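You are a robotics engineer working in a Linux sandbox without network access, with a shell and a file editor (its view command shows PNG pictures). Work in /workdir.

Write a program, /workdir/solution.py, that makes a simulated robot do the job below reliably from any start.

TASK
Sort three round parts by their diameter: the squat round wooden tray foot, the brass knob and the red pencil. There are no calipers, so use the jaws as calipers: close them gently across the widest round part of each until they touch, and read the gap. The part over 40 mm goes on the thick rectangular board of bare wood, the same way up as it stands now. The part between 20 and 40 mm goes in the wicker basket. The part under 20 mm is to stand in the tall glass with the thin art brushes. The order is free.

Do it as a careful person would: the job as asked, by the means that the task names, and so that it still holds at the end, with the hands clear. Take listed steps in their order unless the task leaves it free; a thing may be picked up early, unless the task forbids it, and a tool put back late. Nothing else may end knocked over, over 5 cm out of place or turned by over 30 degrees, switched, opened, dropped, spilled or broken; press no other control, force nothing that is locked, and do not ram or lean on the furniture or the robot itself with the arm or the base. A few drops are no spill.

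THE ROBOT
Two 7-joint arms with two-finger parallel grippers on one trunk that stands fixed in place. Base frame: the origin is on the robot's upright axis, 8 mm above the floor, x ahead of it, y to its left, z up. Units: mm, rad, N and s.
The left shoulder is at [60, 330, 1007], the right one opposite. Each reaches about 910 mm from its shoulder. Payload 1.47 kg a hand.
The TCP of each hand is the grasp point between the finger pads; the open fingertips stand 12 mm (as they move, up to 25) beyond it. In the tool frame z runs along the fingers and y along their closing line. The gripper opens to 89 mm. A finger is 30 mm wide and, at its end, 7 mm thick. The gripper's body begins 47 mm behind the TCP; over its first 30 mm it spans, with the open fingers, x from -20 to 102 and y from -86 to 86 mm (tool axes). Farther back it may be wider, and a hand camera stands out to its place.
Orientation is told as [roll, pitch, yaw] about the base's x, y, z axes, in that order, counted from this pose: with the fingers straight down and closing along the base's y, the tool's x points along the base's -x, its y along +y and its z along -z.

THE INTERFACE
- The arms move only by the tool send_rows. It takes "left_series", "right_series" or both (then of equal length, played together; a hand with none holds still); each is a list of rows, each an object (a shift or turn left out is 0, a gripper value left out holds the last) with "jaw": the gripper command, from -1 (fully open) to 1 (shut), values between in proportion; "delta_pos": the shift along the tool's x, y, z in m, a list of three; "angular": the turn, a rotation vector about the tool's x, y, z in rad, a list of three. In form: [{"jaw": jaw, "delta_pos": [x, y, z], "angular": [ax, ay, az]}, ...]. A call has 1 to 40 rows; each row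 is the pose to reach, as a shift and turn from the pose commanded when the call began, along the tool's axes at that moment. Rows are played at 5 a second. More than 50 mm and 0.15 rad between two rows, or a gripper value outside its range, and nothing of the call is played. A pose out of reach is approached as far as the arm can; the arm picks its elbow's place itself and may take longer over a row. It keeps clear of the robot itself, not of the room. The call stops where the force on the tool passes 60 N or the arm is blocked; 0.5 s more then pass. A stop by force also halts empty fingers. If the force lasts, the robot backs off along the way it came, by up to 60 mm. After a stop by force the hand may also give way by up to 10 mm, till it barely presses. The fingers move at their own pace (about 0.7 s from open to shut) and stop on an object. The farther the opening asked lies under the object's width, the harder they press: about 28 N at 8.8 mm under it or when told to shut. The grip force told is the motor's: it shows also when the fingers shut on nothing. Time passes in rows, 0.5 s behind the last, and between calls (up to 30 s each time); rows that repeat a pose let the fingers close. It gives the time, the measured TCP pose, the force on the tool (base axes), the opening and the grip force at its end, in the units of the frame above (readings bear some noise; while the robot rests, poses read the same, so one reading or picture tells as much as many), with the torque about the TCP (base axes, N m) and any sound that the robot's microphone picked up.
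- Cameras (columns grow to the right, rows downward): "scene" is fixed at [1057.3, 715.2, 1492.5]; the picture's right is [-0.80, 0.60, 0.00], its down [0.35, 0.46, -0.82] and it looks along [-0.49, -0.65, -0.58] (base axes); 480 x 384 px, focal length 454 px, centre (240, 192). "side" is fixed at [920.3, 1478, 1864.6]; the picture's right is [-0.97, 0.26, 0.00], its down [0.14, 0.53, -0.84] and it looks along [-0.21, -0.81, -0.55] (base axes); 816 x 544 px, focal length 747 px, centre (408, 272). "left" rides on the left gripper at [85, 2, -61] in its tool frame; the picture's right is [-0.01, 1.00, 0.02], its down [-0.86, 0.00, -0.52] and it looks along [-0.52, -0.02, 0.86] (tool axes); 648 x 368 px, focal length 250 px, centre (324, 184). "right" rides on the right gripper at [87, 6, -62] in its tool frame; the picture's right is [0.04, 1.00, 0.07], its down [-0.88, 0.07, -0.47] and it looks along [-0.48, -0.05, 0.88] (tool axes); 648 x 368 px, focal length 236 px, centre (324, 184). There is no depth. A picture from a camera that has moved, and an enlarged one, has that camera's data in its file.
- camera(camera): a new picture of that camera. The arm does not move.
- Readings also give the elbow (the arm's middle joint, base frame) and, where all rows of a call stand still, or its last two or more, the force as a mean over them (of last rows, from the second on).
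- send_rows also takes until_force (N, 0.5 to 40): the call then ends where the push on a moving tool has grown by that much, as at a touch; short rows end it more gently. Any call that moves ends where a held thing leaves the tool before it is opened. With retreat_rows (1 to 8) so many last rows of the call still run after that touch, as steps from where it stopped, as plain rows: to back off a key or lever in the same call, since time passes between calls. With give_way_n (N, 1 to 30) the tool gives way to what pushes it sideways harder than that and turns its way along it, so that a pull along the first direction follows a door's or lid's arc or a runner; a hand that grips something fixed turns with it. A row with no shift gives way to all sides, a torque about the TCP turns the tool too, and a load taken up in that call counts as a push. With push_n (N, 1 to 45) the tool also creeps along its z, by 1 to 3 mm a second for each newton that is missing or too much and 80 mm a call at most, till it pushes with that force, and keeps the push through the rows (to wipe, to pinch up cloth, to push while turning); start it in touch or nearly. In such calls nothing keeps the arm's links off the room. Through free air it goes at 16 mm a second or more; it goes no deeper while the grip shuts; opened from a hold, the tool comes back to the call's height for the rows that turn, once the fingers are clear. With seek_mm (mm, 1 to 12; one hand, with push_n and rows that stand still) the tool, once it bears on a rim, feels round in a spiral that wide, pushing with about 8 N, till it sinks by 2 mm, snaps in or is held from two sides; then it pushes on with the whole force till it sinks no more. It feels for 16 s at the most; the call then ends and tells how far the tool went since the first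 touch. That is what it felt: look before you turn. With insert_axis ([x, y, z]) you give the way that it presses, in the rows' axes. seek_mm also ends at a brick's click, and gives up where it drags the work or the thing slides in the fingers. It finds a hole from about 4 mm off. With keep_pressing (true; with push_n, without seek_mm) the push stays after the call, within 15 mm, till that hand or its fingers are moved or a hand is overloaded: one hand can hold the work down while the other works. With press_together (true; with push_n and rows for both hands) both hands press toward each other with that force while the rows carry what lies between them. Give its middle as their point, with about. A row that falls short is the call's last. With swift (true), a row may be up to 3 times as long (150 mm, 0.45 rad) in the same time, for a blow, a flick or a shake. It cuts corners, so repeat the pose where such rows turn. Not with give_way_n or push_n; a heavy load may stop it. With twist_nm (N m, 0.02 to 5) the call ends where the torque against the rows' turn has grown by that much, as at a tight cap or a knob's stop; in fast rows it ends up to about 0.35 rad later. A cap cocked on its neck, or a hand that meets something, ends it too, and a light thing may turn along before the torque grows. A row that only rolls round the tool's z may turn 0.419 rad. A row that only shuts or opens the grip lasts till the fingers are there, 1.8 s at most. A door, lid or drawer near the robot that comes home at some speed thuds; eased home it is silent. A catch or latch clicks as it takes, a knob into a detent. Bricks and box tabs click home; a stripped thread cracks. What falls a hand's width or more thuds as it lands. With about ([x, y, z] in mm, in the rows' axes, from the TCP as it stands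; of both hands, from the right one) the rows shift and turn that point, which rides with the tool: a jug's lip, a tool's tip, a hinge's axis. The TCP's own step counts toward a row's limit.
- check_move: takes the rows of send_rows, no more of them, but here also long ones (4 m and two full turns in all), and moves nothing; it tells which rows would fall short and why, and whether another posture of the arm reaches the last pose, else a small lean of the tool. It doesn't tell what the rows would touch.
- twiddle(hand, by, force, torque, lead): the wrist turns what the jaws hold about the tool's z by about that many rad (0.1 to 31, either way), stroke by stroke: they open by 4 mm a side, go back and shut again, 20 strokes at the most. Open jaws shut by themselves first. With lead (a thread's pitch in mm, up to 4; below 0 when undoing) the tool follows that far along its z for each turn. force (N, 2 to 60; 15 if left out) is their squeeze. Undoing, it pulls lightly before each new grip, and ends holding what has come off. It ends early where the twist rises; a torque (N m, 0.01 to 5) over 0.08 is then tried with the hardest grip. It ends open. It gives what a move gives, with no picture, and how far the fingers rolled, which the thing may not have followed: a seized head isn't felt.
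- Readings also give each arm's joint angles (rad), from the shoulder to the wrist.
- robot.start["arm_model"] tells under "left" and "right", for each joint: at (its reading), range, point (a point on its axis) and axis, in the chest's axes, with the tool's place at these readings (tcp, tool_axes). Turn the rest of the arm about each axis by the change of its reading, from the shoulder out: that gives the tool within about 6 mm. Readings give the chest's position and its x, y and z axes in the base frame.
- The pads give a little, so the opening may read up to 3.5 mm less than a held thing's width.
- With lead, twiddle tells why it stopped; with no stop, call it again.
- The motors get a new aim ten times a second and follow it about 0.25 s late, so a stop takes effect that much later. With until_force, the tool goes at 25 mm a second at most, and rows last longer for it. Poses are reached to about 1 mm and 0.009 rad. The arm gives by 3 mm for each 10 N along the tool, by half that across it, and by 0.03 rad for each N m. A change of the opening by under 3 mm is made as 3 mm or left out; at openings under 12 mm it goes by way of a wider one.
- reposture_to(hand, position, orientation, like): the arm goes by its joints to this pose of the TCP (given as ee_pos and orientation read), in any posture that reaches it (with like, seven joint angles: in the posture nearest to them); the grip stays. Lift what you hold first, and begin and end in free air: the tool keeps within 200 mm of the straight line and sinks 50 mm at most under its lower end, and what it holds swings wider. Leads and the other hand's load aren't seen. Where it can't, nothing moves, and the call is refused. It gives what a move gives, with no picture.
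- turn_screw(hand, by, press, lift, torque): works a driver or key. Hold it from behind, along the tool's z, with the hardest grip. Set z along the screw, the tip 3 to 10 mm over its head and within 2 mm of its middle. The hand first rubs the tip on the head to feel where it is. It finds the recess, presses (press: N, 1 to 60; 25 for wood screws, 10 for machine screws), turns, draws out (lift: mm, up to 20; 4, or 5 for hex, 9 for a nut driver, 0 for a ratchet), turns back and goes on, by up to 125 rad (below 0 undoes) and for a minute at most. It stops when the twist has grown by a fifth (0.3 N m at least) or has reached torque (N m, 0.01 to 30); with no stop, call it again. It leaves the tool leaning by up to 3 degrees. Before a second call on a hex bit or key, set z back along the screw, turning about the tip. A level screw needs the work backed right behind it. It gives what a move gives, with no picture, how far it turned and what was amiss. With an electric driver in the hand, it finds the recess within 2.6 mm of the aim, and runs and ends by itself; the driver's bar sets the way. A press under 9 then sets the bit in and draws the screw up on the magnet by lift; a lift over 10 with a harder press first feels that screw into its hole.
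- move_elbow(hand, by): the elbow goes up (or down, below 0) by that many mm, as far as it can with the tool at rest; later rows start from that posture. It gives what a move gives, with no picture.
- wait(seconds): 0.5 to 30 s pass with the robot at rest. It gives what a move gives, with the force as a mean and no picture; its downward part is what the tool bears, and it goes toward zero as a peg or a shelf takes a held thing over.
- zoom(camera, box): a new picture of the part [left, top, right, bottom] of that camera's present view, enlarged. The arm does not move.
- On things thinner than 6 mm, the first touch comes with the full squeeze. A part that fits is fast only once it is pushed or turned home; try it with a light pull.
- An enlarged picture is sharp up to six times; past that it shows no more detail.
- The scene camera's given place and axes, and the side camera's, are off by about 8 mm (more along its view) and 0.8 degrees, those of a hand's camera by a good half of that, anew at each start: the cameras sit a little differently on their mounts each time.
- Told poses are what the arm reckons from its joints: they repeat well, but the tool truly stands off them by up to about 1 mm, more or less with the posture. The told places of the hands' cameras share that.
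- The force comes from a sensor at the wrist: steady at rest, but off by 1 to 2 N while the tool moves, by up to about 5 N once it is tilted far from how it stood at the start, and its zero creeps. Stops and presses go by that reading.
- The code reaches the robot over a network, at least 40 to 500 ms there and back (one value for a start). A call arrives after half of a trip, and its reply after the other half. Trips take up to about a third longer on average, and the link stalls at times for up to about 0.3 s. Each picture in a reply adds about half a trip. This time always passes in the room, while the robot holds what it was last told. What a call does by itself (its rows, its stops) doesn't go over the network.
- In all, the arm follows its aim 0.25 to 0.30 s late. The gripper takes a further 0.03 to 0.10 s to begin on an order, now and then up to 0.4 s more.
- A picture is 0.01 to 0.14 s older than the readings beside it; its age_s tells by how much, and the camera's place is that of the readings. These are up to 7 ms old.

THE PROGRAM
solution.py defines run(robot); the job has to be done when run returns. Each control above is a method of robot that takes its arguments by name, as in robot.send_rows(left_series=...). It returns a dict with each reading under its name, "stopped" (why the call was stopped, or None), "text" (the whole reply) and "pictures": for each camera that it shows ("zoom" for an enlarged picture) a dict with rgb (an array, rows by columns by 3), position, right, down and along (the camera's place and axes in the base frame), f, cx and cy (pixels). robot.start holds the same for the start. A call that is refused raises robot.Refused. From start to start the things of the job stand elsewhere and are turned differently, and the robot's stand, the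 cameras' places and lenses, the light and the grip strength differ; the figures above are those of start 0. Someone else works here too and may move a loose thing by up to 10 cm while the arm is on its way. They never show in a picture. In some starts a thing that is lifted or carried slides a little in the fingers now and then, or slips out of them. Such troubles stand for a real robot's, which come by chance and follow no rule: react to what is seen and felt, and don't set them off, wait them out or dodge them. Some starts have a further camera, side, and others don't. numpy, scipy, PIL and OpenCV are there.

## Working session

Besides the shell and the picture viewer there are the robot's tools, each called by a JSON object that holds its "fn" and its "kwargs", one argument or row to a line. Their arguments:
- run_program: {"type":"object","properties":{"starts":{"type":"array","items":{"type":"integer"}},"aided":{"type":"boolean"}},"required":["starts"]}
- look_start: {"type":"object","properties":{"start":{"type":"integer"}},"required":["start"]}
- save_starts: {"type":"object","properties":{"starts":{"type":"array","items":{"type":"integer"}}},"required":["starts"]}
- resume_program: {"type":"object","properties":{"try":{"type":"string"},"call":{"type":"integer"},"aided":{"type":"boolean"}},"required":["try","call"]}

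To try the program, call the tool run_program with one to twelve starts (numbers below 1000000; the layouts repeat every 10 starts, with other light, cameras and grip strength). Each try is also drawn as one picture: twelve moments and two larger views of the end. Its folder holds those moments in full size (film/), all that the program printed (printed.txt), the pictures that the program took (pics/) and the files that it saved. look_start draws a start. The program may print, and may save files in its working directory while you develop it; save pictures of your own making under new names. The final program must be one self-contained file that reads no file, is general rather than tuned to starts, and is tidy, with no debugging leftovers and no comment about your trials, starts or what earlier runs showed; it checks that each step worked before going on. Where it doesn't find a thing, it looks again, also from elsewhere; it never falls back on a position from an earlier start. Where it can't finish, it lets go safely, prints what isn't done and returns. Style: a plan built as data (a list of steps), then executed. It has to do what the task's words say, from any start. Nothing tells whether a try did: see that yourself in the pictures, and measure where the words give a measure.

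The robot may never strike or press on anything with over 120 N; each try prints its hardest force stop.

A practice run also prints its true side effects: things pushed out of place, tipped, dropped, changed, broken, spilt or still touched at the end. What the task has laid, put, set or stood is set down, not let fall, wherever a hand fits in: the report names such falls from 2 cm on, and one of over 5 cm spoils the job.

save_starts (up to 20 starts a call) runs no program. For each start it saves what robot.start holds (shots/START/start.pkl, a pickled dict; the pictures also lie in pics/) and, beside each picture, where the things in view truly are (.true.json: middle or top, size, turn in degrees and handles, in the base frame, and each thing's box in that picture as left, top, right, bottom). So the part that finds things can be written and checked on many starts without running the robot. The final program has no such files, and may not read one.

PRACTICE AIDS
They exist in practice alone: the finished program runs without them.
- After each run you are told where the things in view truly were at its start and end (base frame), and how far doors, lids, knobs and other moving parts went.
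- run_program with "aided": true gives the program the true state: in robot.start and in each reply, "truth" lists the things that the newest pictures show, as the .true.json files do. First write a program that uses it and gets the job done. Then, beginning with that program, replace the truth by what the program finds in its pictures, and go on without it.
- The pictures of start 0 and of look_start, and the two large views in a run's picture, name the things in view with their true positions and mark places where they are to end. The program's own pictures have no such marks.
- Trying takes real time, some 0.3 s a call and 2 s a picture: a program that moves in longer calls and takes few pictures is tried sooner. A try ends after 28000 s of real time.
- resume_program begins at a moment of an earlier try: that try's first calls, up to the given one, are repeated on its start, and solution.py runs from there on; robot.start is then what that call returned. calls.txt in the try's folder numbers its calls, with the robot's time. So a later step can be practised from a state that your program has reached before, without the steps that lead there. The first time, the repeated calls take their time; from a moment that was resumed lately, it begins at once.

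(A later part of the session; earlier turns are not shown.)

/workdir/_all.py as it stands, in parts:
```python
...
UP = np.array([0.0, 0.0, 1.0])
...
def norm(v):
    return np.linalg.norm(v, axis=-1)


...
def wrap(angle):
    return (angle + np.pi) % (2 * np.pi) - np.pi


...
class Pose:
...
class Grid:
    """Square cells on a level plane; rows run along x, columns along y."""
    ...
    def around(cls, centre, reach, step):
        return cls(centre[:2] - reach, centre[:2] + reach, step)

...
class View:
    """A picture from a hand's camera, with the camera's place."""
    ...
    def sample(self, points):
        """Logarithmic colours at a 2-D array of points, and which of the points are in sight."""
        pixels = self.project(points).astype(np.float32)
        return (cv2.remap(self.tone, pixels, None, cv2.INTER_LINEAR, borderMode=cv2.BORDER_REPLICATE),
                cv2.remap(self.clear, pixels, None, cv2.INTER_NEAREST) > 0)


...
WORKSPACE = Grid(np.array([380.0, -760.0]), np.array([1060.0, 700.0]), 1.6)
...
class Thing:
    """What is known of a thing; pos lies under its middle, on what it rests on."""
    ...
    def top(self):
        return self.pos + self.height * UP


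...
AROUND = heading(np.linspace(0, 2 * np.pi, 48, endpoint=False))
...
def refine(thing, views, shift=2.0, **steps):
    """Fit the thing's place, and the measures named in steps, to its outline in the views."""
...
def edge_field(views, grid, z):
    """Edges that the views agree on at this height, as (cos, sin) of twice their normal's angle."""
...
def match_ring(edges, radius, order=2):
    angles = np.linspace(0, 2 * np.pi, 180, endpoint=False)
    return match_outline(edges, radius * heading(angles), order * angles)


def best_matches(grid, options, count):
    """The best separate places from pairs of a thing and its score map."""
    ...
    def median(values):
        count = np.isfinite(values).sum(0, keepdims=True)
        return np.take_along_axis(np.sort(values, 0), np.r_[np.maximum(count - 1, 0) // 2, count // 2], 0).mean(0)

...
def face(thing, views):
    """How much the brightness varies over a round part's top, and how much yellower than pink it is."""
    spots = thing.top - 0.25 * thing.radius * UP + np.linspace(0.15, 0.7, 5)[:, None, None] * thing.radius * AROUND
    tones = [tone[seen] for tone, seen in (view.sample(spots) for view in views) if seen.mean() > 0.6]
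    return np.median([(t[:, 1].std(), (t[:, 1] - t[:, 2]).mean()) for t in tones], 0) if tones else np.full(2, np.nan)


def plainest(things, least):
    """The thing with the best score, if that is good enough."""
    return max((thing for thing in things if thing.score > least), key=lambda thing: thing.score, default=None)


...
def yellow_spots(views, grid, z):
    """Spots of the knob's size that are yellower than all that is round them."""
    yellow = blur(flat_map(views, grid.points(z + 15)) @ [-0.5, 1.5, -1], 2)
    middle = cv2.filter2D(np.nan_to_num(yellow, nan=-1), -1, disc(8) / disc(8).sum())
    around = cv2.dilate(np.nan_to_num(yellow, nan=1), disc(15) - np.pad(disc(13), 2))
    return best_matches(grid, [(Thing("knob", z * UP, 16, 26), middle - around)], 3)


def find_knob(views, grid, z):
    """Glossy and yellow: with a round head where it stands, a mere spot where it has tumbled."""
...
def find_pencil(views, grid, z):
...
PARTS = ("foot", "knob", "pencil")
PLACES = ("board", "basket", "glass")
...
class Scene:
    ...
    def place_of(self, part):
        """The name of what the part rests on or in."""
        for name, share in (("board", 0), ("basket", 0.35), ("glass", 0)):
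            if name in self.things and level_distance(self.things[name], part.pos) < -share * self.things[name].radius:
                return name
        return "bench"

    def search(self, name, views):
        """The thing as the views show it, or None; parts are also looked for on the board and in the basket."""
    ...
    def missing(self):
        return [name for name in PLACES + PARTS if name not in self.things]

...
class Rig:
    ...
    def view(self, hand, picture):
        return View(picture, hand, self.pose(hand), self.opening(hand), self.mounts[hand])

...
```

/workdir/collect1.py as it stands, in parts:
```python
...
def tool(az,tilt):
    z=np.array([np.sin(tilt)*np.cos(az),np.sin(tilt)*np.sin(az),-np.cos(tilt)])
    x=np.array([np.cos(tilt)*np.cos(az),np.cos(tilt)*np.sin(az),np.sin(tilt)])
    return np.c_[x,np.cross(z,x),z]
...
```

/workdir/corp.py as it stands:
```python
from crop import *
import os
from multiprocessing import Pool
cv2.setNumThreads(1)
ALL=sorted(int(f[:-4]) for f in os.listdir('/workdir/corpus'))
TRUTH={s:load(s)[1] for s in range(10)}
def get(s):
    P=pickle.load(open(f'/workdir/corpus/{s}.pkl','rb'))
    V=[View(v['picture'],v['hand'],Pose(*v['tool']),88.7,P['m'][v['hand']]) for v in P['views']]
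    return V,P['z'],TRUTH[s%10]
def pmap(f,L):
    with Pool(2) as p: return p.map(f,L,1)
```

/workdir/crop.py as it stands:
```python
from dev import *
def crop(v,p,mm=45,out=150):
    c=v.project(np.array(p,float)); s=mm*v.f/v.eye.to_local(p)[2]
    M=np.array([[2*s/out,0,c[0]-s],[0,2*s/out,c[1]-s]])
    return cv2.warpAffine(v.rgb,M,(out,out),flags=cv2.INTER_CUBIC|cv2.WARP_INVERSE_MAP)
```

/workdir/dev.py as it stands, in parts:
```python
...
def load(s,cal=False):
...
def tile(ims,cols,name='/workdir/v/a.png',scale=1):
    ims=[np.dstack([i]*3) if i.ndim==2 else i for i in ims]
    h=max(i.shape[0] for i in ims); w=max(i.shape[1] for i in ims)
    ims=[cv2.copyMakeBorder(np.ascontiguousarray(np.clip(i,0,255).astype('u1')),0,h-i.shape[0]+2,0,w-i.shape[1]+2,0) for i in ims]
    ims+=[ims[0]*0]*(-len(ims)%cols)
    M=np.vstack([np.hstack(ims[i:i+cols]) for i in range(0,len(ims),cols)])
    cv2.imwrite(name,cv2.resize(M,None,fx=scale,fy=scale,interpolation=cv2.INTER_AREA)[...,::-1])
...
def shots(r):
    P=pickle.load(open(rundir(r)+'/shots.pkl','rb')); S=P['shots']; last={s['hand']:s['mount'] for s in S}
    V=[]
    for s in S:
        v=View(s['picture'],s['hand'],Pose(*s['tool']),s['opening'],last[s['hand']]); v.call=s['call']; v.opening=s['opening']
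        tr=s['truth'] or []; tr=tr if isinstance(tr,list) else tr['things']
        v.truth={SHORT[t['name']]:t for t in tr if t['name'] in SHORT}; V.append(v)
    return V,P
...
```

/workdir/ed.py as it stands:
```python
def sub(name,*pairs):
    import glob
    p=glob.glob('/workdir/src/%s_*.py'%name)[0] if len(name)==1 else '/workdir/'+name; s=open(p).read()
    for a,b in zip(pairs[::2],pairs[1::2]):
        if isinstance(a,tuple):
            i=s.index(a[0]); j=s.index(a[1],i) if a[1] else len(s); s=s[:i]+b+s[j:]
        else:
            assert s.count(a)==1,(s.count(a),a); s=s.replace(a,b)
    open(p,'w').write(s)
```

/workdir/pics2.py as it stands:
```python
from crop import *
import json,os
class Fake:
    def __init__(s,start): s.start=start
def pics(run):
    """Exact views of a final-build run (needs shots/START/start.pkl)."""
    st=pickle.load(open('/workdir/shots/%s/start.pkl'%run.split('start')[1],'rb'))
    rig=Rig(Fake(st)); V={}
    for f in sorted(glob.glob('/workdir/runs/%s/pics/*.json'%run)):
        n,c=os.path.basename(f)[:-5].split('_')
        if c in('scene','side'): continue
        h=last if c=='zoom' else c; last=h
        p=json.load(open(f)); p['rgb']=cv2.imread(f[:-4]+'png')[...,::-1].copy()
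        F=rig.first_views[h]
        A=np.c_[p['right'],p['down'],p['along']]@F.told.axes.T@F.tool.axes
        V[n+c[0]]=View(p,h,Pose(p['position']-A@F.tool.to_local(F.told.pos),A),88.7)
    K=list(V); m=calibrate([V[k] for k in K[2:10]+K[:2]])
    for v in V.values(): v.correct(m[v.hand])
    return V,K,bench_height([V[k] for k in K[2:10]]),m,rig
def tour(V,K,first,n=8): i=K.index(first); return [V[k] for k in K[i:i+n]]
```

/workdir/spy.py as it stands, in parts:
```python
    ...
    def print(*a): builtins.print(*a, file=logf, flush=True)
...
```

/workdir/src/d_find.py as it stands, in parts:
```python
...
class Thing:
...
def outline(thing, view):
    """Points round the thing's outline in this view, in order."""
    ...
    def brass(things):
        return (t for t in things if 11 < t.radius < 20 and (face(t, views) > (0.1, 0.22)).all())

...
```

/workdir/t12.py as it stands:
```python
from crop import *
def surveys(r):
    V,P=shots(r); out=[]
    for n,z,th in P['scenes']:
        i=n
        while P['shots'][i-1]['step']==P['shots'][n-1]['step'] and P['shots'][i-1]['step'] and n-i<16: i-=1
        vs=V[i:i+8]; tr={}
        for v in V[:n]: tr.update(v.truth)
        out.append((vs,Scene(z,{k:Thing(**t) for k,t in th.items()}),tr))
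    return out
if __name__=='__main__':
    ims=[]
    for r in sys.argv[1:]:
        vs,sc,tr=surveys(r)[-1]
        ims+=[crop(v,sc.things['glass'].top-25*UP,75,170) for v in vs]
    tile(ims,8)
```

```bash
cd /workdir && cat > t33.py <<'E'
from corp import *
def face2(thing, views):
    off=np.linspace(0.15, 0.7, 5)[:, None, None] * AROUND
    spots = thing.top - 0.25 * thing.radius * UP + thing.radius * off
    out=[]
    for tone,seen in (v.sample(spots) for v in views):
        if seen.mean()>0.6:
            A=(off+UP)[seen]; t=tone[seen]
            out.append((t[:,1].std(),(t[:,1]-A@np.linalg.lstsq(A,t[:,1],rcond=None)[0]).std(),(t[:,1]-t[:,2]).mean(),(t[:,0]-t[:,2]).mean()))
    return np.median(out,0) if out else np.full(4,np.nan)
def f(s):
    V,z,T=get(s); views=V[:8]; R=[]
    B=T['board']; K=T['basket']
    for place,grid,zz in (('bench',WORKSPACE,z),('board',Grid.around(np.array(B['centre']),120,1.6),z+18),('basket',Grid.around(np.array(K['centre']),120,1.6),z+7.4)):
        edges = edge_field(views, grid, zz + 14)
        options = ((Thing("foot", zz * UP, r, 1.13 * r), match_ring(edges, r / grid.step)) for r in (21, 22.5, 24, 25.5))
        for t0 in best_matches(grid, options, 4):
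            t=refine(t0, views, height=2)
            if t.score>0.15: R.append((s,place,norm(t.pos[:2]-T['foot']['centre'][:2]),norm(t.pos[:2]-T['knob']['centre'][:2]),t0.score,t,face2(t,views)))
    p=find_pencil(views,WORKSPACE,z); k=find_knob(views,WORKSPACE,z)
    return R,p,z-T['z'],k,k and face2(k,views)
pickle.dump(dict(zip(ALL,pmap(f,ALL))),open('o33.pkl','wb'))
E
export OMP_NUM_THREADS=1 OPENBLAS_NUM_THREADS=1; time python t33.py; cat > t33b.py <<'E'
from corp import *
D=pickle.load(open('o33.pkl','rb'))
R=[r for s in D for r in D[s][0]]
good=[r for r in R if r[1]=='bench' and r[2]<6]; print(len(good))
A=np.array([(r[4],r[5].score,*r[6],r[2]) for r in good]); np.set_printoptions(precision=3); print('true foot: ring, score, std, resid, yellow, warm, err\n',np.percentile(A,[0,3,50,97,100],axis=0))
print('false')
for r in sorted([r for r in R if r[2]>25 and r[5].score>0.26],key=lambda r:-r[5].score)[:28]: print(r[0],r[1],r[5].pos.round(),'knob' if r[3]<15 else '',round(r[4],2),round(r[5].score,2),r[6])
print('z err',np.percentile([D[s][2] for s in D],[0,50,100]))
A=np.array([(D[s][3].score,D[s][3].radius,*D[s][4],norm(D[s][3].pos[:2]-TRUTH[s%10]['knob']['centre'][:2])) for s in D if D[s][3]]); print('knob',len(A),'\n',np.percentile(A,[0,3,50,97,100],axis=0))
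for s in D:
    p=D[s][1]; T=TRUTH[s%10]['pencil']
    if not p: print(s,'no pencil'); continue
    e=norm(p.pos[:2]-T['centre'][:2]); dy=abs(np.degrees(wrap(2*(p.yaw-np.radians(T['yaw']))))/2)
    if e>2.5 or p.height>9 or abs(p.length-T['size'][0])>6 or p.score<0.4: print(s,'pencil err %.1f h %.1f L %.0f/%.0f dyaw %.1f score %.2f'%(e,p.height,p.length,T['size'][0],dy,p.score))
E
python t33b.py
```

```text
85
true foot: ring, score, std, resid, yellow, warm, err
 [[0.597 0.336 0.024 0.016 0.126 0.271 0.038]
 [0.648 0.389 0.026 0.018 0.166 0.304 0.266]
 [0.817 0.55  0.052 0.023 0.252 0.43  1.36 ]
 [0.912 0.66  0.101 0.034 0.389 0.557 4.173]
 [0.92  0.689 0.161 0.061 0.409 0.655 5.056]]
false
2161 bench [573.  87. 797.] knob 0.52 0.35 [0.21  0.198 0.488 0.621]
14272 bench [522.  77. 792.] knob 0.5 0.35 [0.155 0.14  0.419 0.598]
7 bench [520. 198. 781.] knob 0.5 0.31 [0.19  0.156 0.474 0.677]
57 bench [520. 197. 781.] knob 0.51 0.31 [0.215 0.183 0.435 0.67 ]
52 basket [ 553. -407.  798.]  0.22 0.3 [0.226 0.193 0.272 0.527]
31 basket [ 643. -373.  804.]  0.23 0.3 [0.147 0.137 0.271 0.567]
50 bench [553. 125. 782.] knob 0.48 0.3 [0.211 0.192 0.478 0.614]
13171 bench [576.  89. 797.] knob 0.61 0.29 [0.207 0.174 0.388 0.501]
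102 basket [ 594. -396.  799.]  0.23 0.29 [0.136 0.134 0.248 0.499]
17575 basket [ 710. -313.  796.]  0.17 0.29 [0.144 0.124 0.293 0.688]
19777 bench [521. 197. 781.] knob 0.43 0.28 [0.174 0.144 0.477 0.665]
2 basket [ 562. -417.  799.]  0.2 0.28 [0.205 0.162 0.156 0.61 ]
1 bench [576.  88. 797.] knob 0.56 0.28 [0.203 0.173 0.485 0.704]
52 basket [ 621. -352.  798.]  0.22 0.28 [0.152 0.132 0.379 0.663]
17 basket [ 624. -339.  787.]  0.19 0.28 [0.127 0.122 0.187 0.615]
30 basket [ 658. -201.  789.]  0.19 0.28 [0.125 0.118 0.251 0.592]
0 bench [553. 123. 782.] knob 0.5 0.27 [0.179 0.168 0.47  0.748]
8767 bench [519. 198. 779.] knob 0.56 0.27 [0.216 0.187 0.515 0.733]
100 bench [553. 123. 781.] knob 0.44 0.27 [0.204 0.193 0.441 0.691]
22 bench [526.  79. 795.] knob 0.51 0.27 [0.172 0.153 0.453 0.603]
49 bench [936. 250. 787.]  0.32 0.27 [ 0.021  0.02   0.002 -0.01 ]
3262 basket [ 562. -408.  800.]  0.22 0.26 [0.153 0.127 0.2   0.539]
13 bench [825. 298. 786.]  0.34 0.26 [ 0.044  0.043 -0.004  0.015]
10 basket [ 661. -197.  788.]  0.18 0.26 [0.154 0.139 0.365 0.885]
46 basket [ 708. -488.  795.]  0.22 0.26 [0.129 0.12  0.178 0.547]
103 basket [ 717. -304.  791.]  0.17 0.26 [0.126 0.122 0.284 0.644]
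z err [-2.  1.  4.]
knob 86 
 [[ 0.468 12.615  0.122  0.087  0.348  0.506  0.032]
 [ 0.487 13.618  0.145  0.1    0.377  0.574  0.171]
 [ 0.558 15.872  0.182  0.137  0.531  0.749  1.106]
 [ 0.637 17.697  0.235  0.188  0.677  0.915  2.96 ]
 [ 0.682 18.017  0.245  0.198  0.746  0.953  3.409]]
0 pencil err 3.3 h 8.0 L 165/164 dyaw 0.2 score 0.52
3 pencil err 1.2 h 8.0 L 171/174 dyaw 0.3 score 0.36
9 pencil err 3.0 h 8.0 L 183/183 dyaw 0.1 score 0.56
20 pencil err 3.2 h 8.0 L 163/164 dyaw 0.1 score 0.43
22 pencil err 2.5 h 8.0 L 183/184 dyaw 0.7 score 0.34
31 pencil err 3.0 h 8.0 L 183/181 dyaw 0.5 score 0.54
32 pencil err 3.2 h 8.0 L 186/184 dyaw 0.3 score 0.42
33 pencil err 1.6 h 8.0 L 172/174 dyaw 0.2 score 0.31
38 pencil err 3.5 h 8.0 L 185/185 dyaw 0.4 score 0.56
39 pencil err 2.7 h 8.0 L 186/183 dyaw 0.2 score 0.59
42 pencil err 2.7 h 8.0 L 185/184 dyaw 0.5 score 0.46
50 pencil err 3.4 h 8.0 L 163/164 dyaw 0.3 score 0.45
53 pencil err 1.2 h 8.0 L 171/174 dyaw 0.3 score 0.37
55 pencil err 2.6 h 8.0 L 173/171 dyaw 0.2 score 0.64
56 pencil err 2.6 h 8.0 L 182/179 dyaw 0.4 score 0.57
57 pencil err 2.6 h 8.0 L 176/175 dyaw 0.3 score 0.53
58 pencil err 2.9 h 8.0 L 185/185 dyaw 0.2 score 0.51
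105 pencil err 3.2 h 8.0 L 172/171 dyaw 0.4 score 0.45
113 pencil err 2.6 h 8.0 L 173/174 dyaw 0.3 score 0.50
1060 pencil err 4.8 h 8.0 L 165/164 dyaw 0.1 score 0.41
3262 pencil err 3.0 h 8.0 L 185/184 dyaw 0.5 score 0.43
5464 pencil err 2.2 h 8.0 L 174/173 dyaw 0.3 score 0.35
12070 pencil err 3.5 h 8.0 L 163/164 dyaw 0.5 score 0.44
14272 pencil err 2.3 h 8.0 L 185/184 dyaw 0.4 score 0.36
15373 pencil err 6.6 h 14.8 L 158/174 dyaw 0.5 score 0.25
18676 pencil err 3.7 h 8.0 L 181/179 dyaw 0.2 score 0.60
real	3m1.274s
user	5m45.253s
sys	0m9.192s
```

```bash
cd /workdir && cat > t34.py <<'E'
from corp import *
D=pickle.load(open('o33.pkl','rb'))
for s in D:
    if not [r for r in D[s][0] if r[1]=='bench' and r[2]<6]: print(s,[(r[1],r[2].round(1),round(r[4],2),r[5].radius,round(r[5].height,1),round(r[5].score,2),r[6]) for r in D[s][0]][:2])
V,z,T=get(15373); c=np.array(T['pencil']['centre'])
ims=[crop(v,c,100,200) for v in V]
tile(ims,6)
E
python t34.py
```

```text
101 [('bench', np.float64(7.8), np.float32(0.8), 21, np.float64(26.1), np.float64(0.49), array([0.08, 0.05, 0.37, 0.5 ])), ('bench', np.float64(61.1), np.float32(0.38), 21, np.float64(25.9), np.float64(0.26), array([0.2 , 0.18, 0.71, 0.88]))]
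```

View /workdir/v/a.png

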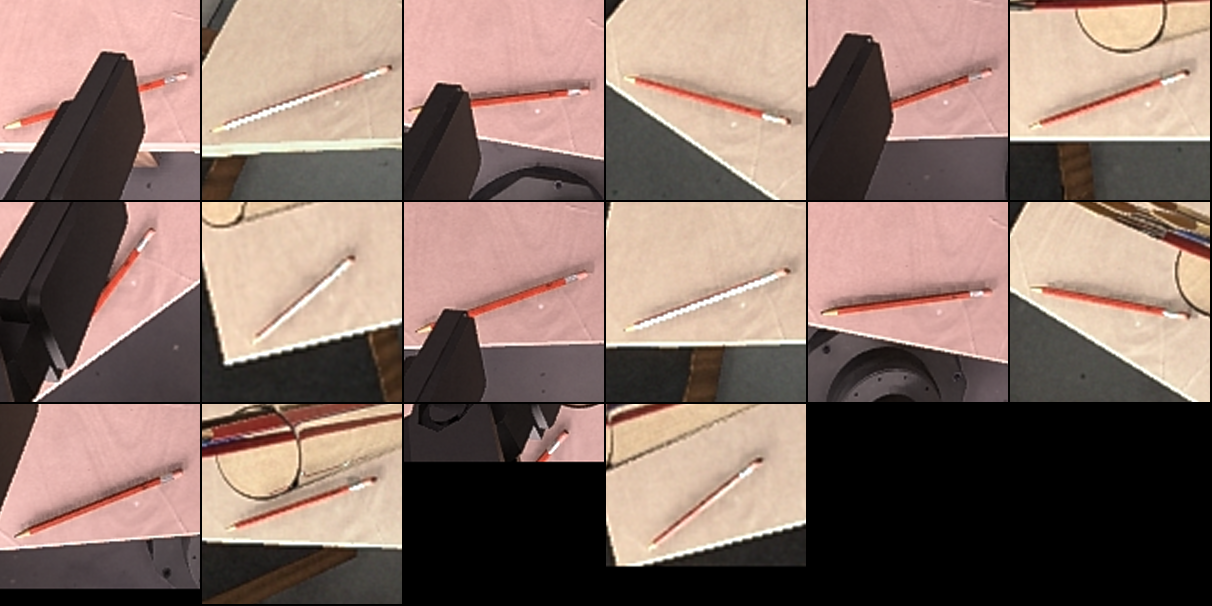

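```bash
cd /workdir && python - <<'E'
from ed import sub
sub('d', '''    """How much the brightness varies over a round part's top, and how much yellower than pink it is."""
    spots = thing.top - 0.25 * thing.radius * UP + np.linspace(0.15, 0.7, 5)[:, None, None] * thing.radius * AROUND
    tones = [tone[seen] for tone, seen in (view.sample(spots) for view in views) if seen.mean() > 0.6]
    return np.median([(t[:, 1].std(), (t[:, 1] - t[:, 2]).mean()) for t in tones], 0) if tones else np.full(2, np.nan)
''','''    """How patchy a round part's top is, apart from even shading, and how much yellower than pink."""
    spots, measures = np.linspace(0.15, 0.7, 5)[:, None, None] * AROUND - 0.25 * UP, []
    for tone, seen in (view.sample(thing.top + thing.radius * spots) for view in views):
        if seen.mean() > 0.6:
            _, green, blue = tone[seen].T
            shading = spots[seen] @ np.linalg.lstsq(spots[seen], green, rcond=None)[0]
            measures.append(((green - shading).std(), (green - blue).mean()))
    return np.median(measures, 0) if measures else np.full(2, np.nan)
''',
'''def find_foot(views, grid, z):
''','''def find_foot(views, grid, z):
    def wooden(thing):
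        patchy, yellow = face(thing, views)
        return patchy < 0.095 and yellow > 0.05

''',
'''    return plainest((t for t in found if face(t, views)[0] < 0.14), 0.3)''','''    return plainest(filter(wooden, found), 0.27)''',
'(face(t, views) > (0.1, 0.22))','(face(t, views) > (0.07, 0.22))')
sub('e','''    def missing(self):
        return [name for name in PLACES + PARTS if name not in self.things]

    def complete(self, views):
        """Add those of the missing things that the views show."""
        for name in self.missing():
            if thing := self.search(name, views):
                self.things[name] = thing
''','''    def doubtful(self):
        """The names of the things that have shown only faintly or not at all."""
        return [name for name in PLACES + PARTS if name not in self.things or self.things[name].score < 0.33]

    def complete(self, views):
        """Look for the doubtful things in these views, and keep the plainest sighting of each."""
        for name in self.doubtful():
            if thing := plainest(filter(None, [self.things.get(name), self.search(name, views)]), 0):
                self.things[name] = thing
''','Thing("pencil", glass.top, glass.radius + 5, 50)','Thing("pencil", glass.top, glass.radius + 5, 50, score=1)')
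sub('h','if scene.missing():','if scene.doubtful():','what is missing is looked for again','what is missing or faint is looked for again')
E
cat > t35.py <<'E'
from corp import *
def f(s):
    V,z,T=get(s); out=[]
    for vs in ([V[:8]]+([V[8:],V] if len(V)>8 else [])):
        sc=Scene(z); sc.complete(vs); out.append(sc.things)
    return out
pickle.dump(dict(zip(ALL,pmap(f,ALL))),open('o35.pkl','wb'))
E
cat > t35b.py <<'E'
from corp import *
D=pickle.load(open('o35.pkl','rb'))
for i in range(3):
  print('set',i)
  for n in PLACES+PARTS:
    A=[]
    for s in D:
        if len(D[s])<=i: continue
        t=D[s][i].get(n); T=TRUTH[s%10][n]
        if not t: print('   missing',n,s); continue
        e=norm(t.pos[:2]-T['centre'][:2]); A.append((t.score,e,t.top[2]-T['foot_top_z'][1]))
        if e>6 or t.score<0.33 or (n=='pencil' and t.height>9): print('   ',s,n,'err %.1f score %.2f h %.1f'%(e,t.score,t.height))
    A=np.array(A); print(' ',n,len(A),'score',np.percentile(A[:,0],[0,5,50]),'err',np.percentile(A[:,1],[50,95,100]),'top',np.percentile(A[:,2],[0,50,100]))
E
export OMP_NUM_THREADS=1 OPENBLAS_NUM_THREADS=1; time timeout 570 python t35.py; python t35b.py
```

```text
real	9m30.024s
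user	0m0.507s
sys	0m0.137s
Traceback (most recent call last):
  File "/workdir/t35b.py", line 2, in <module>
    D=pickle.load(open('o35.pkl','rb'))
                  ~~~~^^^^^^^^^^^^^^^^
FileNotFoundError: [Errno 2] No such file or directory: 'o35.pkl'
```

```bash
cd /workdir && pkill -f t35.py; export OMP_NUM_THREADS=1 OPENBLAS_NUM_THREADS=1; python t35.py && python t35b.py
```

```text
Still running in the background as job /tmp/bash_jobs.1000/1bb020828468 (pid 8852).
```

```bash
cat /tmp/bash_jobs.1000/1bb020828468/stdout /tmp/bash_jobs.1000/1bb020828468/stderr
```

```text
set 0
  board 86 score [0.59 0.62 0.68] err [1.33 3.55 4.35] top [-3.58 -0.32  2.11]
  basket 86 score [0.74 0.78 0.81] err [1.38 3.14 3.89] top [-12.11  -7.51  -1.71]
    4363 glass err 1.7 score 0.28 h 149.8
  glass 86 score [0.28 0.38 0.49] err [0.75 1.65 2.32] top [-3.35 -1.32  0.62]
    101 foot err 7.8 score 0.49 h 26.1
  foot 86 score [0.34 0.42 0.55] err [1.38 3.98 7.8 ] top [-2.79  0.33  2.35]
  knob 86 score [0.47 0.49 0.56] err [1.11 2.84 3.41] top [-2.58  0.58  4.28]
    33 pencil err 1.6 score 0.31 h 8.0
    15373 pencil err 6.6 score 0.25 h 14.8
  pencil 86 score [0.25 0.36 0.48] err [1.74 3.46 6.63] top [-2.   1.   7.8]
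set 1
  board 13 score [0.63 0.64 0.7 ] err [1.25 2.52 2.83] top [-2.82 -0.47  0.7 ]
  basket 13 score [0.74 0.75 0.82] err [1.38 2.54 2.91] top [-10.62  -6.97  -5.03]
  glass 13 score [0.34 0.37 0.48] err [0.75 1.47 1.87] top [-2.59 -1.45 -0.2 ]
    106 foot err 1.5 score 0.31 h 29.7
    107 foot err 1.6 score 0.29 h 25.2
  foot 13 score [0.29 0.3  0.45] err [0.77 2.25 3.05] top [-2.2   0.23  3.67]
  knob 13 score [0.43 0.44 0.53] err [0.62 2.76 3.28] top [-3.35  0.42  3.78]
  pencil 13 score [0.35 0.39 0.47] err [1.85 2.49 2.79] top [-1.  0.  2.]
set 2
  board 13 score [0.62 0.62 0.68] err [0.96 2.45 2.7 ] top [-2.96 -0.42  0.83]
  basket 13 score [0.76 0.77 0.82] err [1.1  2.36 2.76] top [-10.28  -7.04  -3.91]
  glass 13 score [0.41 0.41 0.51] err [0.62 1.46 1.84] top [-2.6  -1.54 -0.35]
    106 foot err 3.9 score 0.29 h 25.1
  foot 13 score [0.29 0.32 0.48] err [1.26 3.51 3.86] top [-2.48  0.02  1.38]
  knob 13 score [0.45 0.45 0.54] err [0.69 2.86 3.22] top [-1.82  0.77  3.99]
  pencil 13 score [0.37 0.4  0.49] err [1.63 2.66 2.81] top [-1.  0.  2.]
```

```bash
cd /workdir && mkdir -p corpus2 && cat > mkcorpus2.py <<'E'
# last survey of each whole try (foot on the board, knob in the basket, pencil in the glass)
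from pics2 import *
from multiprocessing import Pool
def raw(v): return dict(picture=dict(rgb=v.rgb,f=v.f,cx=v.centre[0]+.5,cy=v.centre[1]+.5,position=v.told.pos,right=v.told.axes[:,0],down=v.told.axes[:,1],along=v.told.axes[:,2]),hand=v.hand,tool=(v.tool.pos,v.tool.axes))
src={}
for r in sorted(os.listdir('runs')):
    s=int(r.split('start')[1])
    if r[:3] in('007','008','009','011','013','015','021') and s not in src: src[s]=r
def f(s):
    r=src[s]; P=pickle.load(open(f'corpus/{s}.pkl','rb'))
    V=shots(r)[0] if os.path.exists(f'runs/{r}/shots.pkl') else list(pics(r)[0].values())
    i=[i for i,v in enumerate(V) if norm(v.told.pos-(430,220,1260))<5][-1]
    tr={}
    for v in V[i:i+8]: tr.update(getattr(v,'truth',{}))
    pickle.dump(dict(views=[raw(v) for v in V[i:i+8]],m=P['m'],z=P['z'],truth=tr),open(f'corpus2/{s}.pkl','wb'))
with Pool(2) as p: p.map(f,list(src),1)
print(len(src))
E
cat >> corp.py <<'E'
ENDS=sorted(int(f[:-4]) for f in os.listdir('/workdir/corpus2'))
def get2(s):
    P=pickle.load(open(f'/workdir/corpus2/{s}.pkl','rb'))
    return [View(v['picture'],v['hand'],Pose(*v['tool']),88.7,P['m'][v['hand']]) for v in P['views']],P['z'],P['truth']
E
cat > t36.py <<'E'
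from corp import *
def cands(views,grid,z):
    edges = edge_field(views, grid, z + 14); out=[]
    for r in (21,22.5,24,25.5):
        t0=best_matches(grid,[(Thing("foot", z * UP, r, 1.13 * r), match_ring(edges, r / grid.step))],1)[0]
        t=refine(t0,views,height=2); out.append((t0,t,face(t,views)))
    return out
def f(s):
    V,z,T=get(s); a=cands(V[:8],Grid.around(np.array(T['foot']['centre']),60,1.6),z),T['foot']; b=None
    if s in ENDS:
        V,z,T2=get2(s); b=cands(V,Grid.around(np.array(T['board']['centre']),120,1.6),z+17),T2.get('foot')
    return a,b
pickle.dump(dict(zip(ALL,pmap(f,ALL))),open('o36.pkl','wb'))
E
cat > t36b.py <<'E'
from corp import *
D=pickle.load(open('o36.pkl','rb'))
print([TRUTH[s]['foot']['size'] for s in range(10)])
for i in (0,1):
    A=[];S=[]
    for s in D:
        if not D[s][i]: continue
        C,T=D[s][i]
        err=lambda t: norm(t.pos[:2]-T['centre'][:2]) if T else np.nan
        a=max(C,key=lambda c:c[0].score); b=max(C,key=lambda c:c[1].score); c=max(C,key=lambda c:c[1].score+c[0].score)
        A.append((a[0].score,a[1].score,*a[2],err(a[0]),err(a[1]),err(b[1]),err(c[1]),err(C[1][0]),err(C[1][1]),err(C[2][0]),err(C[2][1]))); S.append(s)
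        if a[0].score<0.55 or a[1].score<0.33: print(s,np.array(A[-1]))
    print('ring outline patchy yellow | err ring, refined, best-outline, best-sum | r22.5 ring, refined | r24'); print(np.nanpercentile(A,[0,5,50,90,97,100],axis=0))
E
export OMP_NUM_THREADS=1 OPENBLAS_NUM_THREADS=1; python mkcorpus2.py && python t36.py && python t36b.py
```

```text
68
[[46.0, 46.0, 26.0], [46.0, 46.0, 26.0], [46.0, 46.0, 26.0], [46.0, 46.0, 26.0], [46.0, 46.0, 26.0], [46.0, 46.0, 26.0], [46.0, 46.0, 26.0], [46.0, 46.0, 26.0], [46.0, 46.0, 26.0], [46.0, 46.0, 26.0]]
ring outline patchy yellow | err ring, refined, best-outline, best-sum | r22.5 ring, refined | r24
[[0.6  0.33 0.02 0.13 1.13 0.06 0.06 0.06 1.13 0.06 1.13 0.11]
 [0.67 0.39 0.02 0.18 1.13 0.19 0.24 0.18 1.13 0.25 1.13 0.28]
 [0.82 0.55 0.02 0.25 2.53 1.4  1.3  1.32 1.13 1.1  1.13 1.37]
 [0.9  0.64 0.03 0.34 4.08 3.19 2.92 2.92 2.53 1.9  2.53 3.81]
 [0.91 0.66 0.04 0.39 4.66 4.1  3.91 3.91 3.39 2.26 3.94 5.23]
 [0.92 0.69 0.06 0.41 5.66 5.03 5.03 5.03 4.66 2.88 8.24 8.37]]
1 [  0.22  -0.03   0.04   0.19 228.99 225.8  218.85 218.85 228.99 229.07 228.99 225.8 ]
2 [  0.23  -0.     0.01   0.26 217.79 223.34 304.45 304.45 305.23 302.85 305.23 304.45]
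3 [  0.25  -0.19   0.06   0.28 206.06 205.64 264.05 264.05 206.16 204.61 207.7  209.22]
4 [  0.22  -0.01   0.03   0.2  359.04 363.9  315.53 315.53 313.21 315.53 313.21 315.76]
5 [  0.24  -0.06   0.05   0.16 301.14 302.72 307.79 307.79 238.98 241.04 301.75 307.79]
6 [  0.22  -0.05   0.02   0.3  252.39 250.08 272.81 272.81 203.15 204.39 267.22 272.81]
7 [  0.24  -0.03   0.04   0.17 214.89 213.78 166.96 166.   167.04 166.96 165.8  166.  ]
8 [  0.24   0.04   0.04   0.21 140.92 149.93 149.93 149.93 186.09 190.16 187.46 191.17]
9 [0.4  0.6  0.02 0.23 3.62 1.45 1.58 1.45 5.22 1.58 6.91 1.91]
10 [  0.21   0.05   0.03   0.39 156.32 155.09 154.   155.09 153.16 154.   215.55 215.72]
11 [  0.22   0.02   0.03   0.29 221.46 213.92 213.92 213.92 229.9  230.99 294.44 295.  ]
12 [  0.24   0.     0.04   0.25 306.38 304.59 304.59 304.59 305.27 303.74 306.38 304.59]
13 [0.38 0.34 0.03 0.26 6.83 1.24 1.41 1.24 7.79 1.41 6.83 4.62]
14 [  0.22   0.01   0.04   0.27 388.18 390.34 356.36 390.34 354.31 356.36 388.72 389.98]
15373 [ 0.24 -0.    0.06  0.25   nan   nan   nan   nan   nan   nan   nan   nan]
ring outline patchy yellow | err ring, refined, best-outline, best-sum | r22.5 ring, refined | r24
[[  0.21  -0.19   0.01   0.14   0.     0.43   0.19   0.19   0.     0.3    0.     0.19]
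 [  0.22  -0.03   0.02   0.17   0.37   0.84   1.17   1.17   0.2    0.47   0.54   1.01]
 [  0.7    0.49   0.02   0.25   3.73   2.68   2.6    2.6    2.78   1.77   2.61   3.15]
 [  0.77   0.56   0.04   0.32 267.02 265.87 304.49 304.49 258.85 259.58 302.8  304.49]
 [  0.79   0.59   0.05   0.36 353.24 357.37 314.68 314.68 312.34 314.23 312.46 314.89]
 [  0.83   0.61   0.06   0.39 388.18 390.34 356.36 390.34 354.31 356.36 388.72 389.98]]
```

```bash
cd /workdir && python - <<'E'
from corp import *
D=pickle.load(open('o33.pkl','rb'))
R=[r for s in D for r in D[s][0]]
for r in sorted([r for r in R if r[2]>25 and r[6][1]<0.105 and r[6][2]>0.04],key=lambda r:-r[5].score)[:10]: print(r[0],r[1],r[5].pos.round(),'knob' if r[3]<15 else '',round(r[4],2),round(r[5].score,2),r[6])
print()
for r in sorted([r for r in R if r[2]>25 and r[6][1]<0.105 and r[6][2]>0.04],key=lambda r:-r[5].score-r[4])[:6]: print(r[0],r[1],r[5].pos.round(),'knob' if r[3]<15 else '',round(r[4],2),round(r[5].score,2),r[6])
E
```

```text
53 basket [ 679. -293.  791.]  0.18 0.25 [0.09 0.09 0.2  0.5 ]
7 basket [ 614. -279.  788.]  0.22 0.25 [0.08 0.08 0.2  0.56]
51 basket [ 621. -368.  804.]  0.22 0.24 [0.1  0.09 0.21 0.57]
50 bench [942. 421. 782.]  0.37 0.24 [0.1  0.08 0.43 0.7 ]
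1060 basket [ 660. -198.  790.]  0.19 0.24 [0.09 0.09 0.31 0.7 ]
4363 basket [ 623. -351.  792.]  0.23 0.24 [0.09 0.08 0.22 0.63]
104 bench [773. 512. 796.]  0.35 0.23 [0.09 0.08 0.05 0.09]
17 basket [ 622. -278.  787.]  0.19 0.23 [0.1  0.09 0.21 0.69]
4363 basket [ 648. -391.  792.]  0.21 0.23 [0.11 0.09 0.16 0.51]
43 basket [ 623. -347.  791.]  0.2 0.23 [0.1  0.1  0.21 0.63]

50 bench [942. 421. 782.]  0.37 0.24 [0.1  0.08 0.43 0.7 ]
104 bench [773. 512. 796.]  0.35 0.23 [0.09 0.08 0.05 0.09]
59 bench [1033.  130.  785.]  0.33 0.21 [0.11 0.1  0.24 0.55]
30 bench [936. 422. 782.]  0.36 0.16 [0.12 0.1  0.26 0.42]
102 bench [808. 385. 792.]  0.34 0.19 [0.05 0.05 0.06 0.01]
37 bench [849. 465. 781.]  0.32 0.17 [0.08 0.07 0.05 0.06]
```

```bash
cd /workdir && python - <<'E'
from ed import sub
sub('d','''def find_foot(views, grid, z):
    def wooden(thing):
        patchy, yellow = face(thing, views)
        return patchy < 0.095 and yellow > 0.05

''','''def find_foot(views, grid, z):
    """Round, smooth and of a warm colour."""
    def fitted(rough):
        thing = refine(rough, views, height=2)
        patchy, yellow = face(thing, views)
        return replace(thing, score=(rough.score + thing.score) / 2 if patchy < 0.095 and yellow > 0.05 else 0)

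''','for r in (21, 22.5, 24, 25.5))','for r in (22, 23, 24))',
'''    found = (refine(thing, views, height=2) for thing in best_matches(grid, options, 4))
    return plainest(filter(wooden, found), 0.27)''','''    return plainest(map(fitted, best_matches(grid, options, 4)), 0.33)''')
E
grep -n "yellow_spots\|tumbl" t*.py | head; cat > t37.py <<'E'
# every survey of the dev runs with drops, and every end survey: foot and knob against the truth
from corp import *
from t12 import surveys
def f(r):
    out=[]
    for i,(vs,sc,tr) in enumerate(surveys(r)):
        if i==0 or len(vs)<8: continue
        for n in('foot','knob'):
            if n not in tr: continue
            key=(n,*np.round(np.array(tr[n]['centre'])/3))
            if key in [o[0] for o in out] or norm(np.subtract(tr[n]['centre'],TRUTH[int(r[-1])][n]['centre']))<3: continue
            t=sc.search(n,vs); out.append((key,r,i,tr[n]['tilt'],sc.place_of(Thing(n,np.array(tr[n]['centre']),1,1)),t and (norm(t.pos[:2]-tr[n]['centre'][:2]),t.score,*face(t,vs)),n in sc.things))
    return out
R=[r for r in sorted(os.listdir('runs')) if r[:3] in('009','010','011','012','016','018','019','020')]
O=sum(pmap(f,R),[])
for n in('foot','knob'):
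    for pl in('bench','board','basket'):
        A=[o[5] for o in O if o[0][0]==n and o[4]==pl and o[5]]
        if A: print(n,pl,len(A),'err score patchy yellow',np.nanpercentile(A,[0,50,100],axis=0).T.round(2).tolist())
for o in O:
    if not o[5] or o[5][0]>7 or o[5][1]<0.36: print(o[0][0],*o[1:5],o[5] and np.array(o[5]),o[6])
E
export OMP_NUM_THREADS=1 OPENBLAS_NUM_THREADS=1; time python t37.py
```

```text
t19.py:7:        fal=[t for t in yellow_spots(vs,WORKSPACE,sc.z) if norm((t.pos-p)[:2])>20 and t.score>0.05]
foot bench 16 err score patchy yellow [[0.23, 1.2, 2.88], [0.5, 0.65, 0.81], [0.02, 0.02, 0.04], [0.19, 0.28, 0.39]]
foot board 42 err score patchy yellow [[0.22, 1.23, 4.3], [0.47, 0.6, 0.73], [0.01, 0.02, 0.03], [0.18, 0.25, 0.37]]
knob bench 42 err score patchy yellow [[0.28, 1.18, 3.52], [0.11, 0.49, 0.69], [0.07, 0.17, 0.3], [0.36, 0.5, 0.8]]
knob basket 47 err score patchy yellow [[0.15, 1.78, 55.55], [0.1, 0.45, 0.54], [0.09, 0.15, 0.31], [0.22, 0.52, 0.73]]
knob 011_start44 2 180 bench [1.28 0.26 0.07 0.46] True
knob 011_start44 6 180 basket [1.88 0.1  0.15 0.48] False
knob 011_start46 5 0 basket [1.94 0.35 0.15 0.47] True
knob 012_start34 1 79 bench [2.21 0.2  0.2  0.48] False
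knob 012_start34 2 79 basket [3.02 0.2  0.22 0.59] False
knob 012_start35 1 79 bench [0.63 0.23 0.18 0.6 ] False
knob 012_start37 1 80 bench [2.09 0.28 0.3  0.52] False
knob 012_start37 2 80 basket [1.62 0.3  0.29 0.57] True
knob 012_start38 1 80 bench [1.   0.19 0.19 0.44] False
knob 012_start38 2 80 basket [2.95 0.15 0.27 0.55] False
knob 012_start41 1 79 bench [3.26 0.15 0.18 0.53] False
knob 012_start41 2 79 basket [3.87 0.17 0.24 0.47] False
knob 012_start49 1 80 bench [0.6  0.26 0.22 0.4 ] False
knob 012_start49 2 80 basket [55.55  0.34  0.17  0.22] True
knob 018_start50 2 0 bench [3.33 0.13 0.19 0.58] True
knob 018_start51 5 180 basket None True
knob 018_start52 5 0 basket [0.73 0.35 0.13 0.58] True
knob 018_start54 5 180 basket [1.85 0.1  0.13 0.46] True
foot 018_start57 1 64 board None False
foot 018_start57 2 64 board None False
knob 018_start57 2 164 bench [2.51 0.11 0.17 0.48] True
knob 018_start57 8 180 basket [2.33 0.11 0.16 0.52] True
foot 018_start59 1 64 board None True
knob 019_start52 6 0 basket [0.95 0.35 0.12 0.58] True
knob 019_start54 1 0 bench [1.69 0.34 0.18 0.37] True
knob 019_start58 4 0 basket [2.7  0.36 0.15 0.37] True
knob 020_start50 7 81 basket [3.72 0.31 0.31 0.64] True
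real	1m55.557s
user	3m34.136s
sys	0m6.212s
```

```bash
cd /workdir && cat > t38.py <<'E'
from corp import *
def cands(views,grid,z):
    edges = edge_field(views, grid, z + 20)
    options = ((Thing("knob", z * UP, r, 27), match_ring(edges, r / grid.step)) for r in (13, 14.5, 16, 17.5))
    out=[]
    for t0 in best_matches(grid, options, 5):
        t=refine(t0, views, radius=1, height=2)
        if t.score>0.25 and 11<t.radius<20: out.append(('ring',t0.score,t,face(t,views)))
    return out+[('spot',0,t,face(t,views)) for t in yellow_spots(views,grid,z) if t.score>0.04]
def f(s):
    V,z,T=get(s); K=np.array(T['basket']['centre']); R=[]
    R+=[(s,'basket',False,*c) for c in cands(V[:8],Grid.around(K,120,1.6),z+7.4) if norm((c[2].pos-K)[:2])<0.65*T['basket']['size'][0]/2]
    if s in ENDS and s>14 and s!=15373:
        V,z,T2=get2(s); C=cands(V,Grid.around(K,120,1.6),z+7.4)
        R+=[(s,'basket',True,*c) for c in C if norm((c[2].pos-(T2['knob']['centre'] if 'knob' in T2 else K))[:2])<8]
        R+=[(s,'bench',False,*c) for c in cands(V,WORKSPACE,z) if norm((c[2].pos-K)[:2])>0.65*T['basket']['size'][0]/2]
    return R
pickle.dump(sum(pmap(f,ALL),[]),open('o38.pkl','wb'))
E
cat > t38b.py <<'E'
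from corp import *
R=pickle.load(open('o38.pkl','rb'))
for kind in('ring','spot'):
    A=[(r[4],r[5].score,*r[6]) for r in R if r[2] and r[3]==kind]; print(kind,'true',len(A),'\n',np.percentile(A,[0,5,50],axis=0))
    for r in sorted([r for r in R if not r[2] and r[3]==kind and (r[6]>(0.06,0.18)).all()],key=lambda r:-r[5].score)[:14]: print('  ',r[0],r[1],r[5].pos.round(),round(r[4],2),round(r[5].score,2),r[6])
E
export OMP_NUM_THREADS=1 OPENBLAS_NUM_THREADS=1; time python t38.py; python t38b.py
```

```text
ring true 49 
 [[0.7  0.35 0.09 0.36]
 [0.73 0.38 0.12 0.4 ]
 [0.78 0.46 0.15 0.52]]
   16 bench [ 628. -134.  788.] 0.68 0.6 [0.19 0.53]
   31 basket [ 528. -443.  804.] 0.26 0.33 [0.15 0.24]
   46 bench [1000.  192.  788.] 0.46 0.31 [0.08 0.29]
   32 basket [ 532. -395.  799.] 0.23 0.3 [0.12 0.3 ]
   52 basket [ 537. -440.  798.] 0.24 0.29 [0.22 0.39]
   18676 bench [1000.  187.  788.] 0.45 0.29 [0.08 0.34]
   31 basket [ 620. -354.  804.] 0.29 0.29 [0.14 0.3 ]
   52 basket [ 506. -404.  798.] 0.23 0.28 [0.23 0.38]
   28 basket [ 661. -417.  791.] 0.2 0.28 [0.14 0.22]
   31 bench [963.  96. 797.] 0.45 0.27 [0.06 0.24]
   10 basket [ 675. -230.  788.] 0.17 0.27 [0.14 0.36]
   25 basket [ 686. -383.  798.] 0.21 0.27 [0.13 0.27]
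   2161 basket [ 538. -418.  804.] 0.22 0.27 [0.2  0.26]
   28 basket [ 803. -376.  791.] 0.2 0.27 [0.13 0.24]
spot true 49 
 [[0.   0.08 0.1  0.36]
 [0.   0.12 0.15 0.39]
 [0.   0.18 0.18 0.51]]
   16 bench [ 628. -134.  788.] 0 0.17 [0.18 0.53]
   52 bench [383. 446. 791.] 0 0.15 [0.09 0.31]
   8767 bench [390. 470. 779.] 0 0.11 [0.09 0.35]
   42 bench [442. 694. 792.] 0 0.07 [0.07 0.28]
   32 bench [476. 366. 792.] 0 0.06 [0.07 0.23]
   40 bench [382. 461. 782.] 0 0.05 [0.07 0.29]
   53 bench [977. 267. 784.] 0 0.05 [0.09 0.34]
real	1m4.920s
user	2m1.005s
sys	0m4.893s
```

```bash
cd /workdir && python - <<'E'
from ed import sub
sub('d',('def find_foot(views, grid, z):','def yellow_spots'),'''def round_parts(models, widest, views, grid, **steps):
    """The likeliest parts like these models, scored by their ring at the widest height and by their fitted outline."""
    edges = edge_field(views, grid, widest)
    for rough in best_matches(grid, ((model, match_ring(edges, model.radius / grid.step)) for model in models), 5):
        fitted = refine(rough, views, height=2, **steps)
        yield replace(fitted, score=(rough.score + fitted.score) / 2)


def find_foot(views, grid, z):
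    """Smooth and of a warm colour."""
    def wooden(thing):
        patchy, yellow = face(thing, views)
        return patchy < 0.095 and yellow > 0.05

    found = round_parts([Thing("foot", z * UP, r, 1.13 * r) for r in (22, 23, 24)], z + 14, views, grid)
    return plainest(filter(wooden, found), 0.33)


''',
('''    def brass(things):''','''def find_board'''),'''    def brass(things, gloss):
        return (t for t in things if 11 < t.radius < 20 and (face(t, views) > (gloss, 0.27)).all())

    found = round_parts([Thing("knob", z * UP, r, 27) for r in (13, 14.5, 16, 17.5)], z + 20, views, grid, radius=1)
    if standing := plainest(brass(found, 0.065), 0.41):
        return standing
    spots = yellow_spots(views, grid, z)
    return plainest(spots, 0.16) or plainest(brass(spots, 0.1), 0.06)


''')
E
sed -n '/^def round_parts/,/^def find_board/p' src/d_find.py; export OMP_NUM_THREADS=1 OPENBLAS_NUM_THREADS=1; sed -i 's/o\[5\]\[1\]<0.36/o[5][1]<0.13/' t37.py; python t37.py
```

```text
def round_parts(models, widest, views, grid, **steps):
    """The likeliest parts like these models, scored by their ring at the widest height and by their fitted outline."""
    edges = edge_field(views, grid, widest)
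    for rough in best_matches(grid, ((model, match_ring(edges, model.radius / grid.step)) for model in models), 5):
        fitted = refine(rough, views, height=2, **steps)
        yield replace(fitted, score=(rough.score + fitted.score) / 2)


def find_foot(views, grid, z):
    """Smooth and of a warm colour."""
    def wooden(thing):
        patchy, yellow = face(thing, views)
        return patchy < 0.095 and yellow > 0.05

    found = round_parts([Thing("foot", z * UP, r, 1.13 * r) for r in (22, 23, 24)], z + 14, views, grid)
    return plainest(filter(wooden, found), 0.33)


def yellow_spots(views, grid, z):
    """Spots of the knob's size that are yellower than all that is round them."""
    yellow = blur(flat_map(views, grid.points(z + 15)) @ [-0.5, 1.5, -1], 2)
    middle = cv2.filter2D(np.nan_to_num(yellow, nan=-1), -1, disc(8) / disc(8).sum())
    around = cv2.dilate(np.nan_to_num(yellow, nan=1), disc(15) - np.pad(disc(13), 2))
    return best_matches(grid, [(Thing("knob", z * UP, 16, 26), middle - around)], 3)


def find_knob(views, grid, z):
    """Glossy and yellow: with a round head where it stands, a mere spot where it has tumbled."""
    def brass(things, gloss):
        return (t for t in things if 11 < t.radius < 20 and (face(t, views) > (gloss, 0.27)).all())

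    found = round_parts([Thing("knob", z * UP, r, 27) for r in (13, 14.5, 16, 17.5)], z + 20, views, grid, radius=1)
    if standing := plainest(brass(found, 0.065), 0.41):
        return standing
    spots = yellow_spots(views, grid, z)
    return plainest(spots, 0.16) or plainest(brass(spots, 0.1), 0.06)


def find_board(views, grid, z):
foot bench 16 err score patchy yellow [[0.23, 1.2, 2.88], [0.5, 0.65, 0.81], [0.02, 0.02, 0.04], [0.19, 0.28, 0.39]]
foot board 42 err score patchy yellow [[0.22, 1.23, 4.3], [0.47, 0.6, 0.73], [0.01, 0.02, 0.03], [0.18, 0.25, 0.37]]
knob bench 42 err score patchy yellow [[0.28, 1.26, 3.52], [0.11, 0.56, 0.72], [0.07, 0.17, 0.3], [0.36, 0.5, 0.8]]
knob basket 47 err score patchy yellow [[0.15, 1.62, 4.98], [0.1, 0.62, 0.68], [0.09, 0.15, 0.33], [0.37, 0.52, 0.73]]
knob 011_start44 6 180 basket [1.88 0.1  0.15 0.48] False
knob 018_start50 2 0 bench [3.33 0.13 0.19 0.58] True
knob 018_start51 5 180 basket None True
knob 018_start54 5 180 basket [1.85 0.1  0.13 0.46] True
foot 018_start57 1 64 board None False
foot 018_start57 2 64 board None False
knob 018_start57 2 164 bench [2.51 0.11 0.17 0.48] True
knob 018_start57 8 180 basket [2.33 0.11 0.16 0.52] True
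foot 018_start59 1 64 board None True
```

```bash
cd /workdir && cat > t39.py <<'E'
from corp import *
from t12 import surveys
ims=[]
for r in [r for r in sorted(os.listdir('runs')) if r[:3] in('012','018')]:
    S=surveys(r); print(r,[(tr['foot']['tilt'],tr['foot']['centre'][2]) for vs,sc,tr in S[:3] if 'foot' in tr], S[-1][2]['foot']['tilt'])
    vs,sc,tr=S[1]
    if tr['foot']['tilt']>10 or r[-2:]=='50':
        c=np.array(tr['foot']['centre']); ims+=[crop(v,c,45,150) for v in vs]
tile(ims,8)
E
python t39.py
```

```text
012_start34 [(0, 809.0), (0, 809.0), (0, 809.0)] 0
012_start35 [(0, 802.0), (0, 802.0)] 0
012_start37 [(0, 793.0), (0, 793.0), (0, 793.0)] 0
012_start38 [(0, 796.0), (0, 796.0), (0, 796.0)] 0
012_start41 [(0, 810.0), (0, 810.0), (0, 810.0)] 0
012_start49 [(0, 798.0), (0, 798.0), (0, 798.0)] 0
018_start50 [(0, 795.0), (0, 795.0), (0, 795.0)] 0
018_start51 [(0, 810.0), (180, 810.0), (180, 810.0)] 180
018_start52 [(0, 804.0), (0, 804.0), (0, 804.0)] 0
018_start53 [(0, 797.0), (180, 797.0), (180, 797.0)] 180
018_start54 [(0, 809.0), (0, 809.0), (0, 809.0)] 0
018_start55 [(0, 802.0), (0, 803.0), (0, 803.0)] 0
018_start56 [(0, 800.0), (0, 800.0), (0, 800.0)] 0
018_start57 [(0, 793.0), (64, 819.0), (64, 819.0)] 64
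018_start58 [(0, 796.0), (0, 796.0), (0, 796.0)] 0
018_start59 [(0, 798.0), (64, 824.0), (64, 824.0)] 64
```

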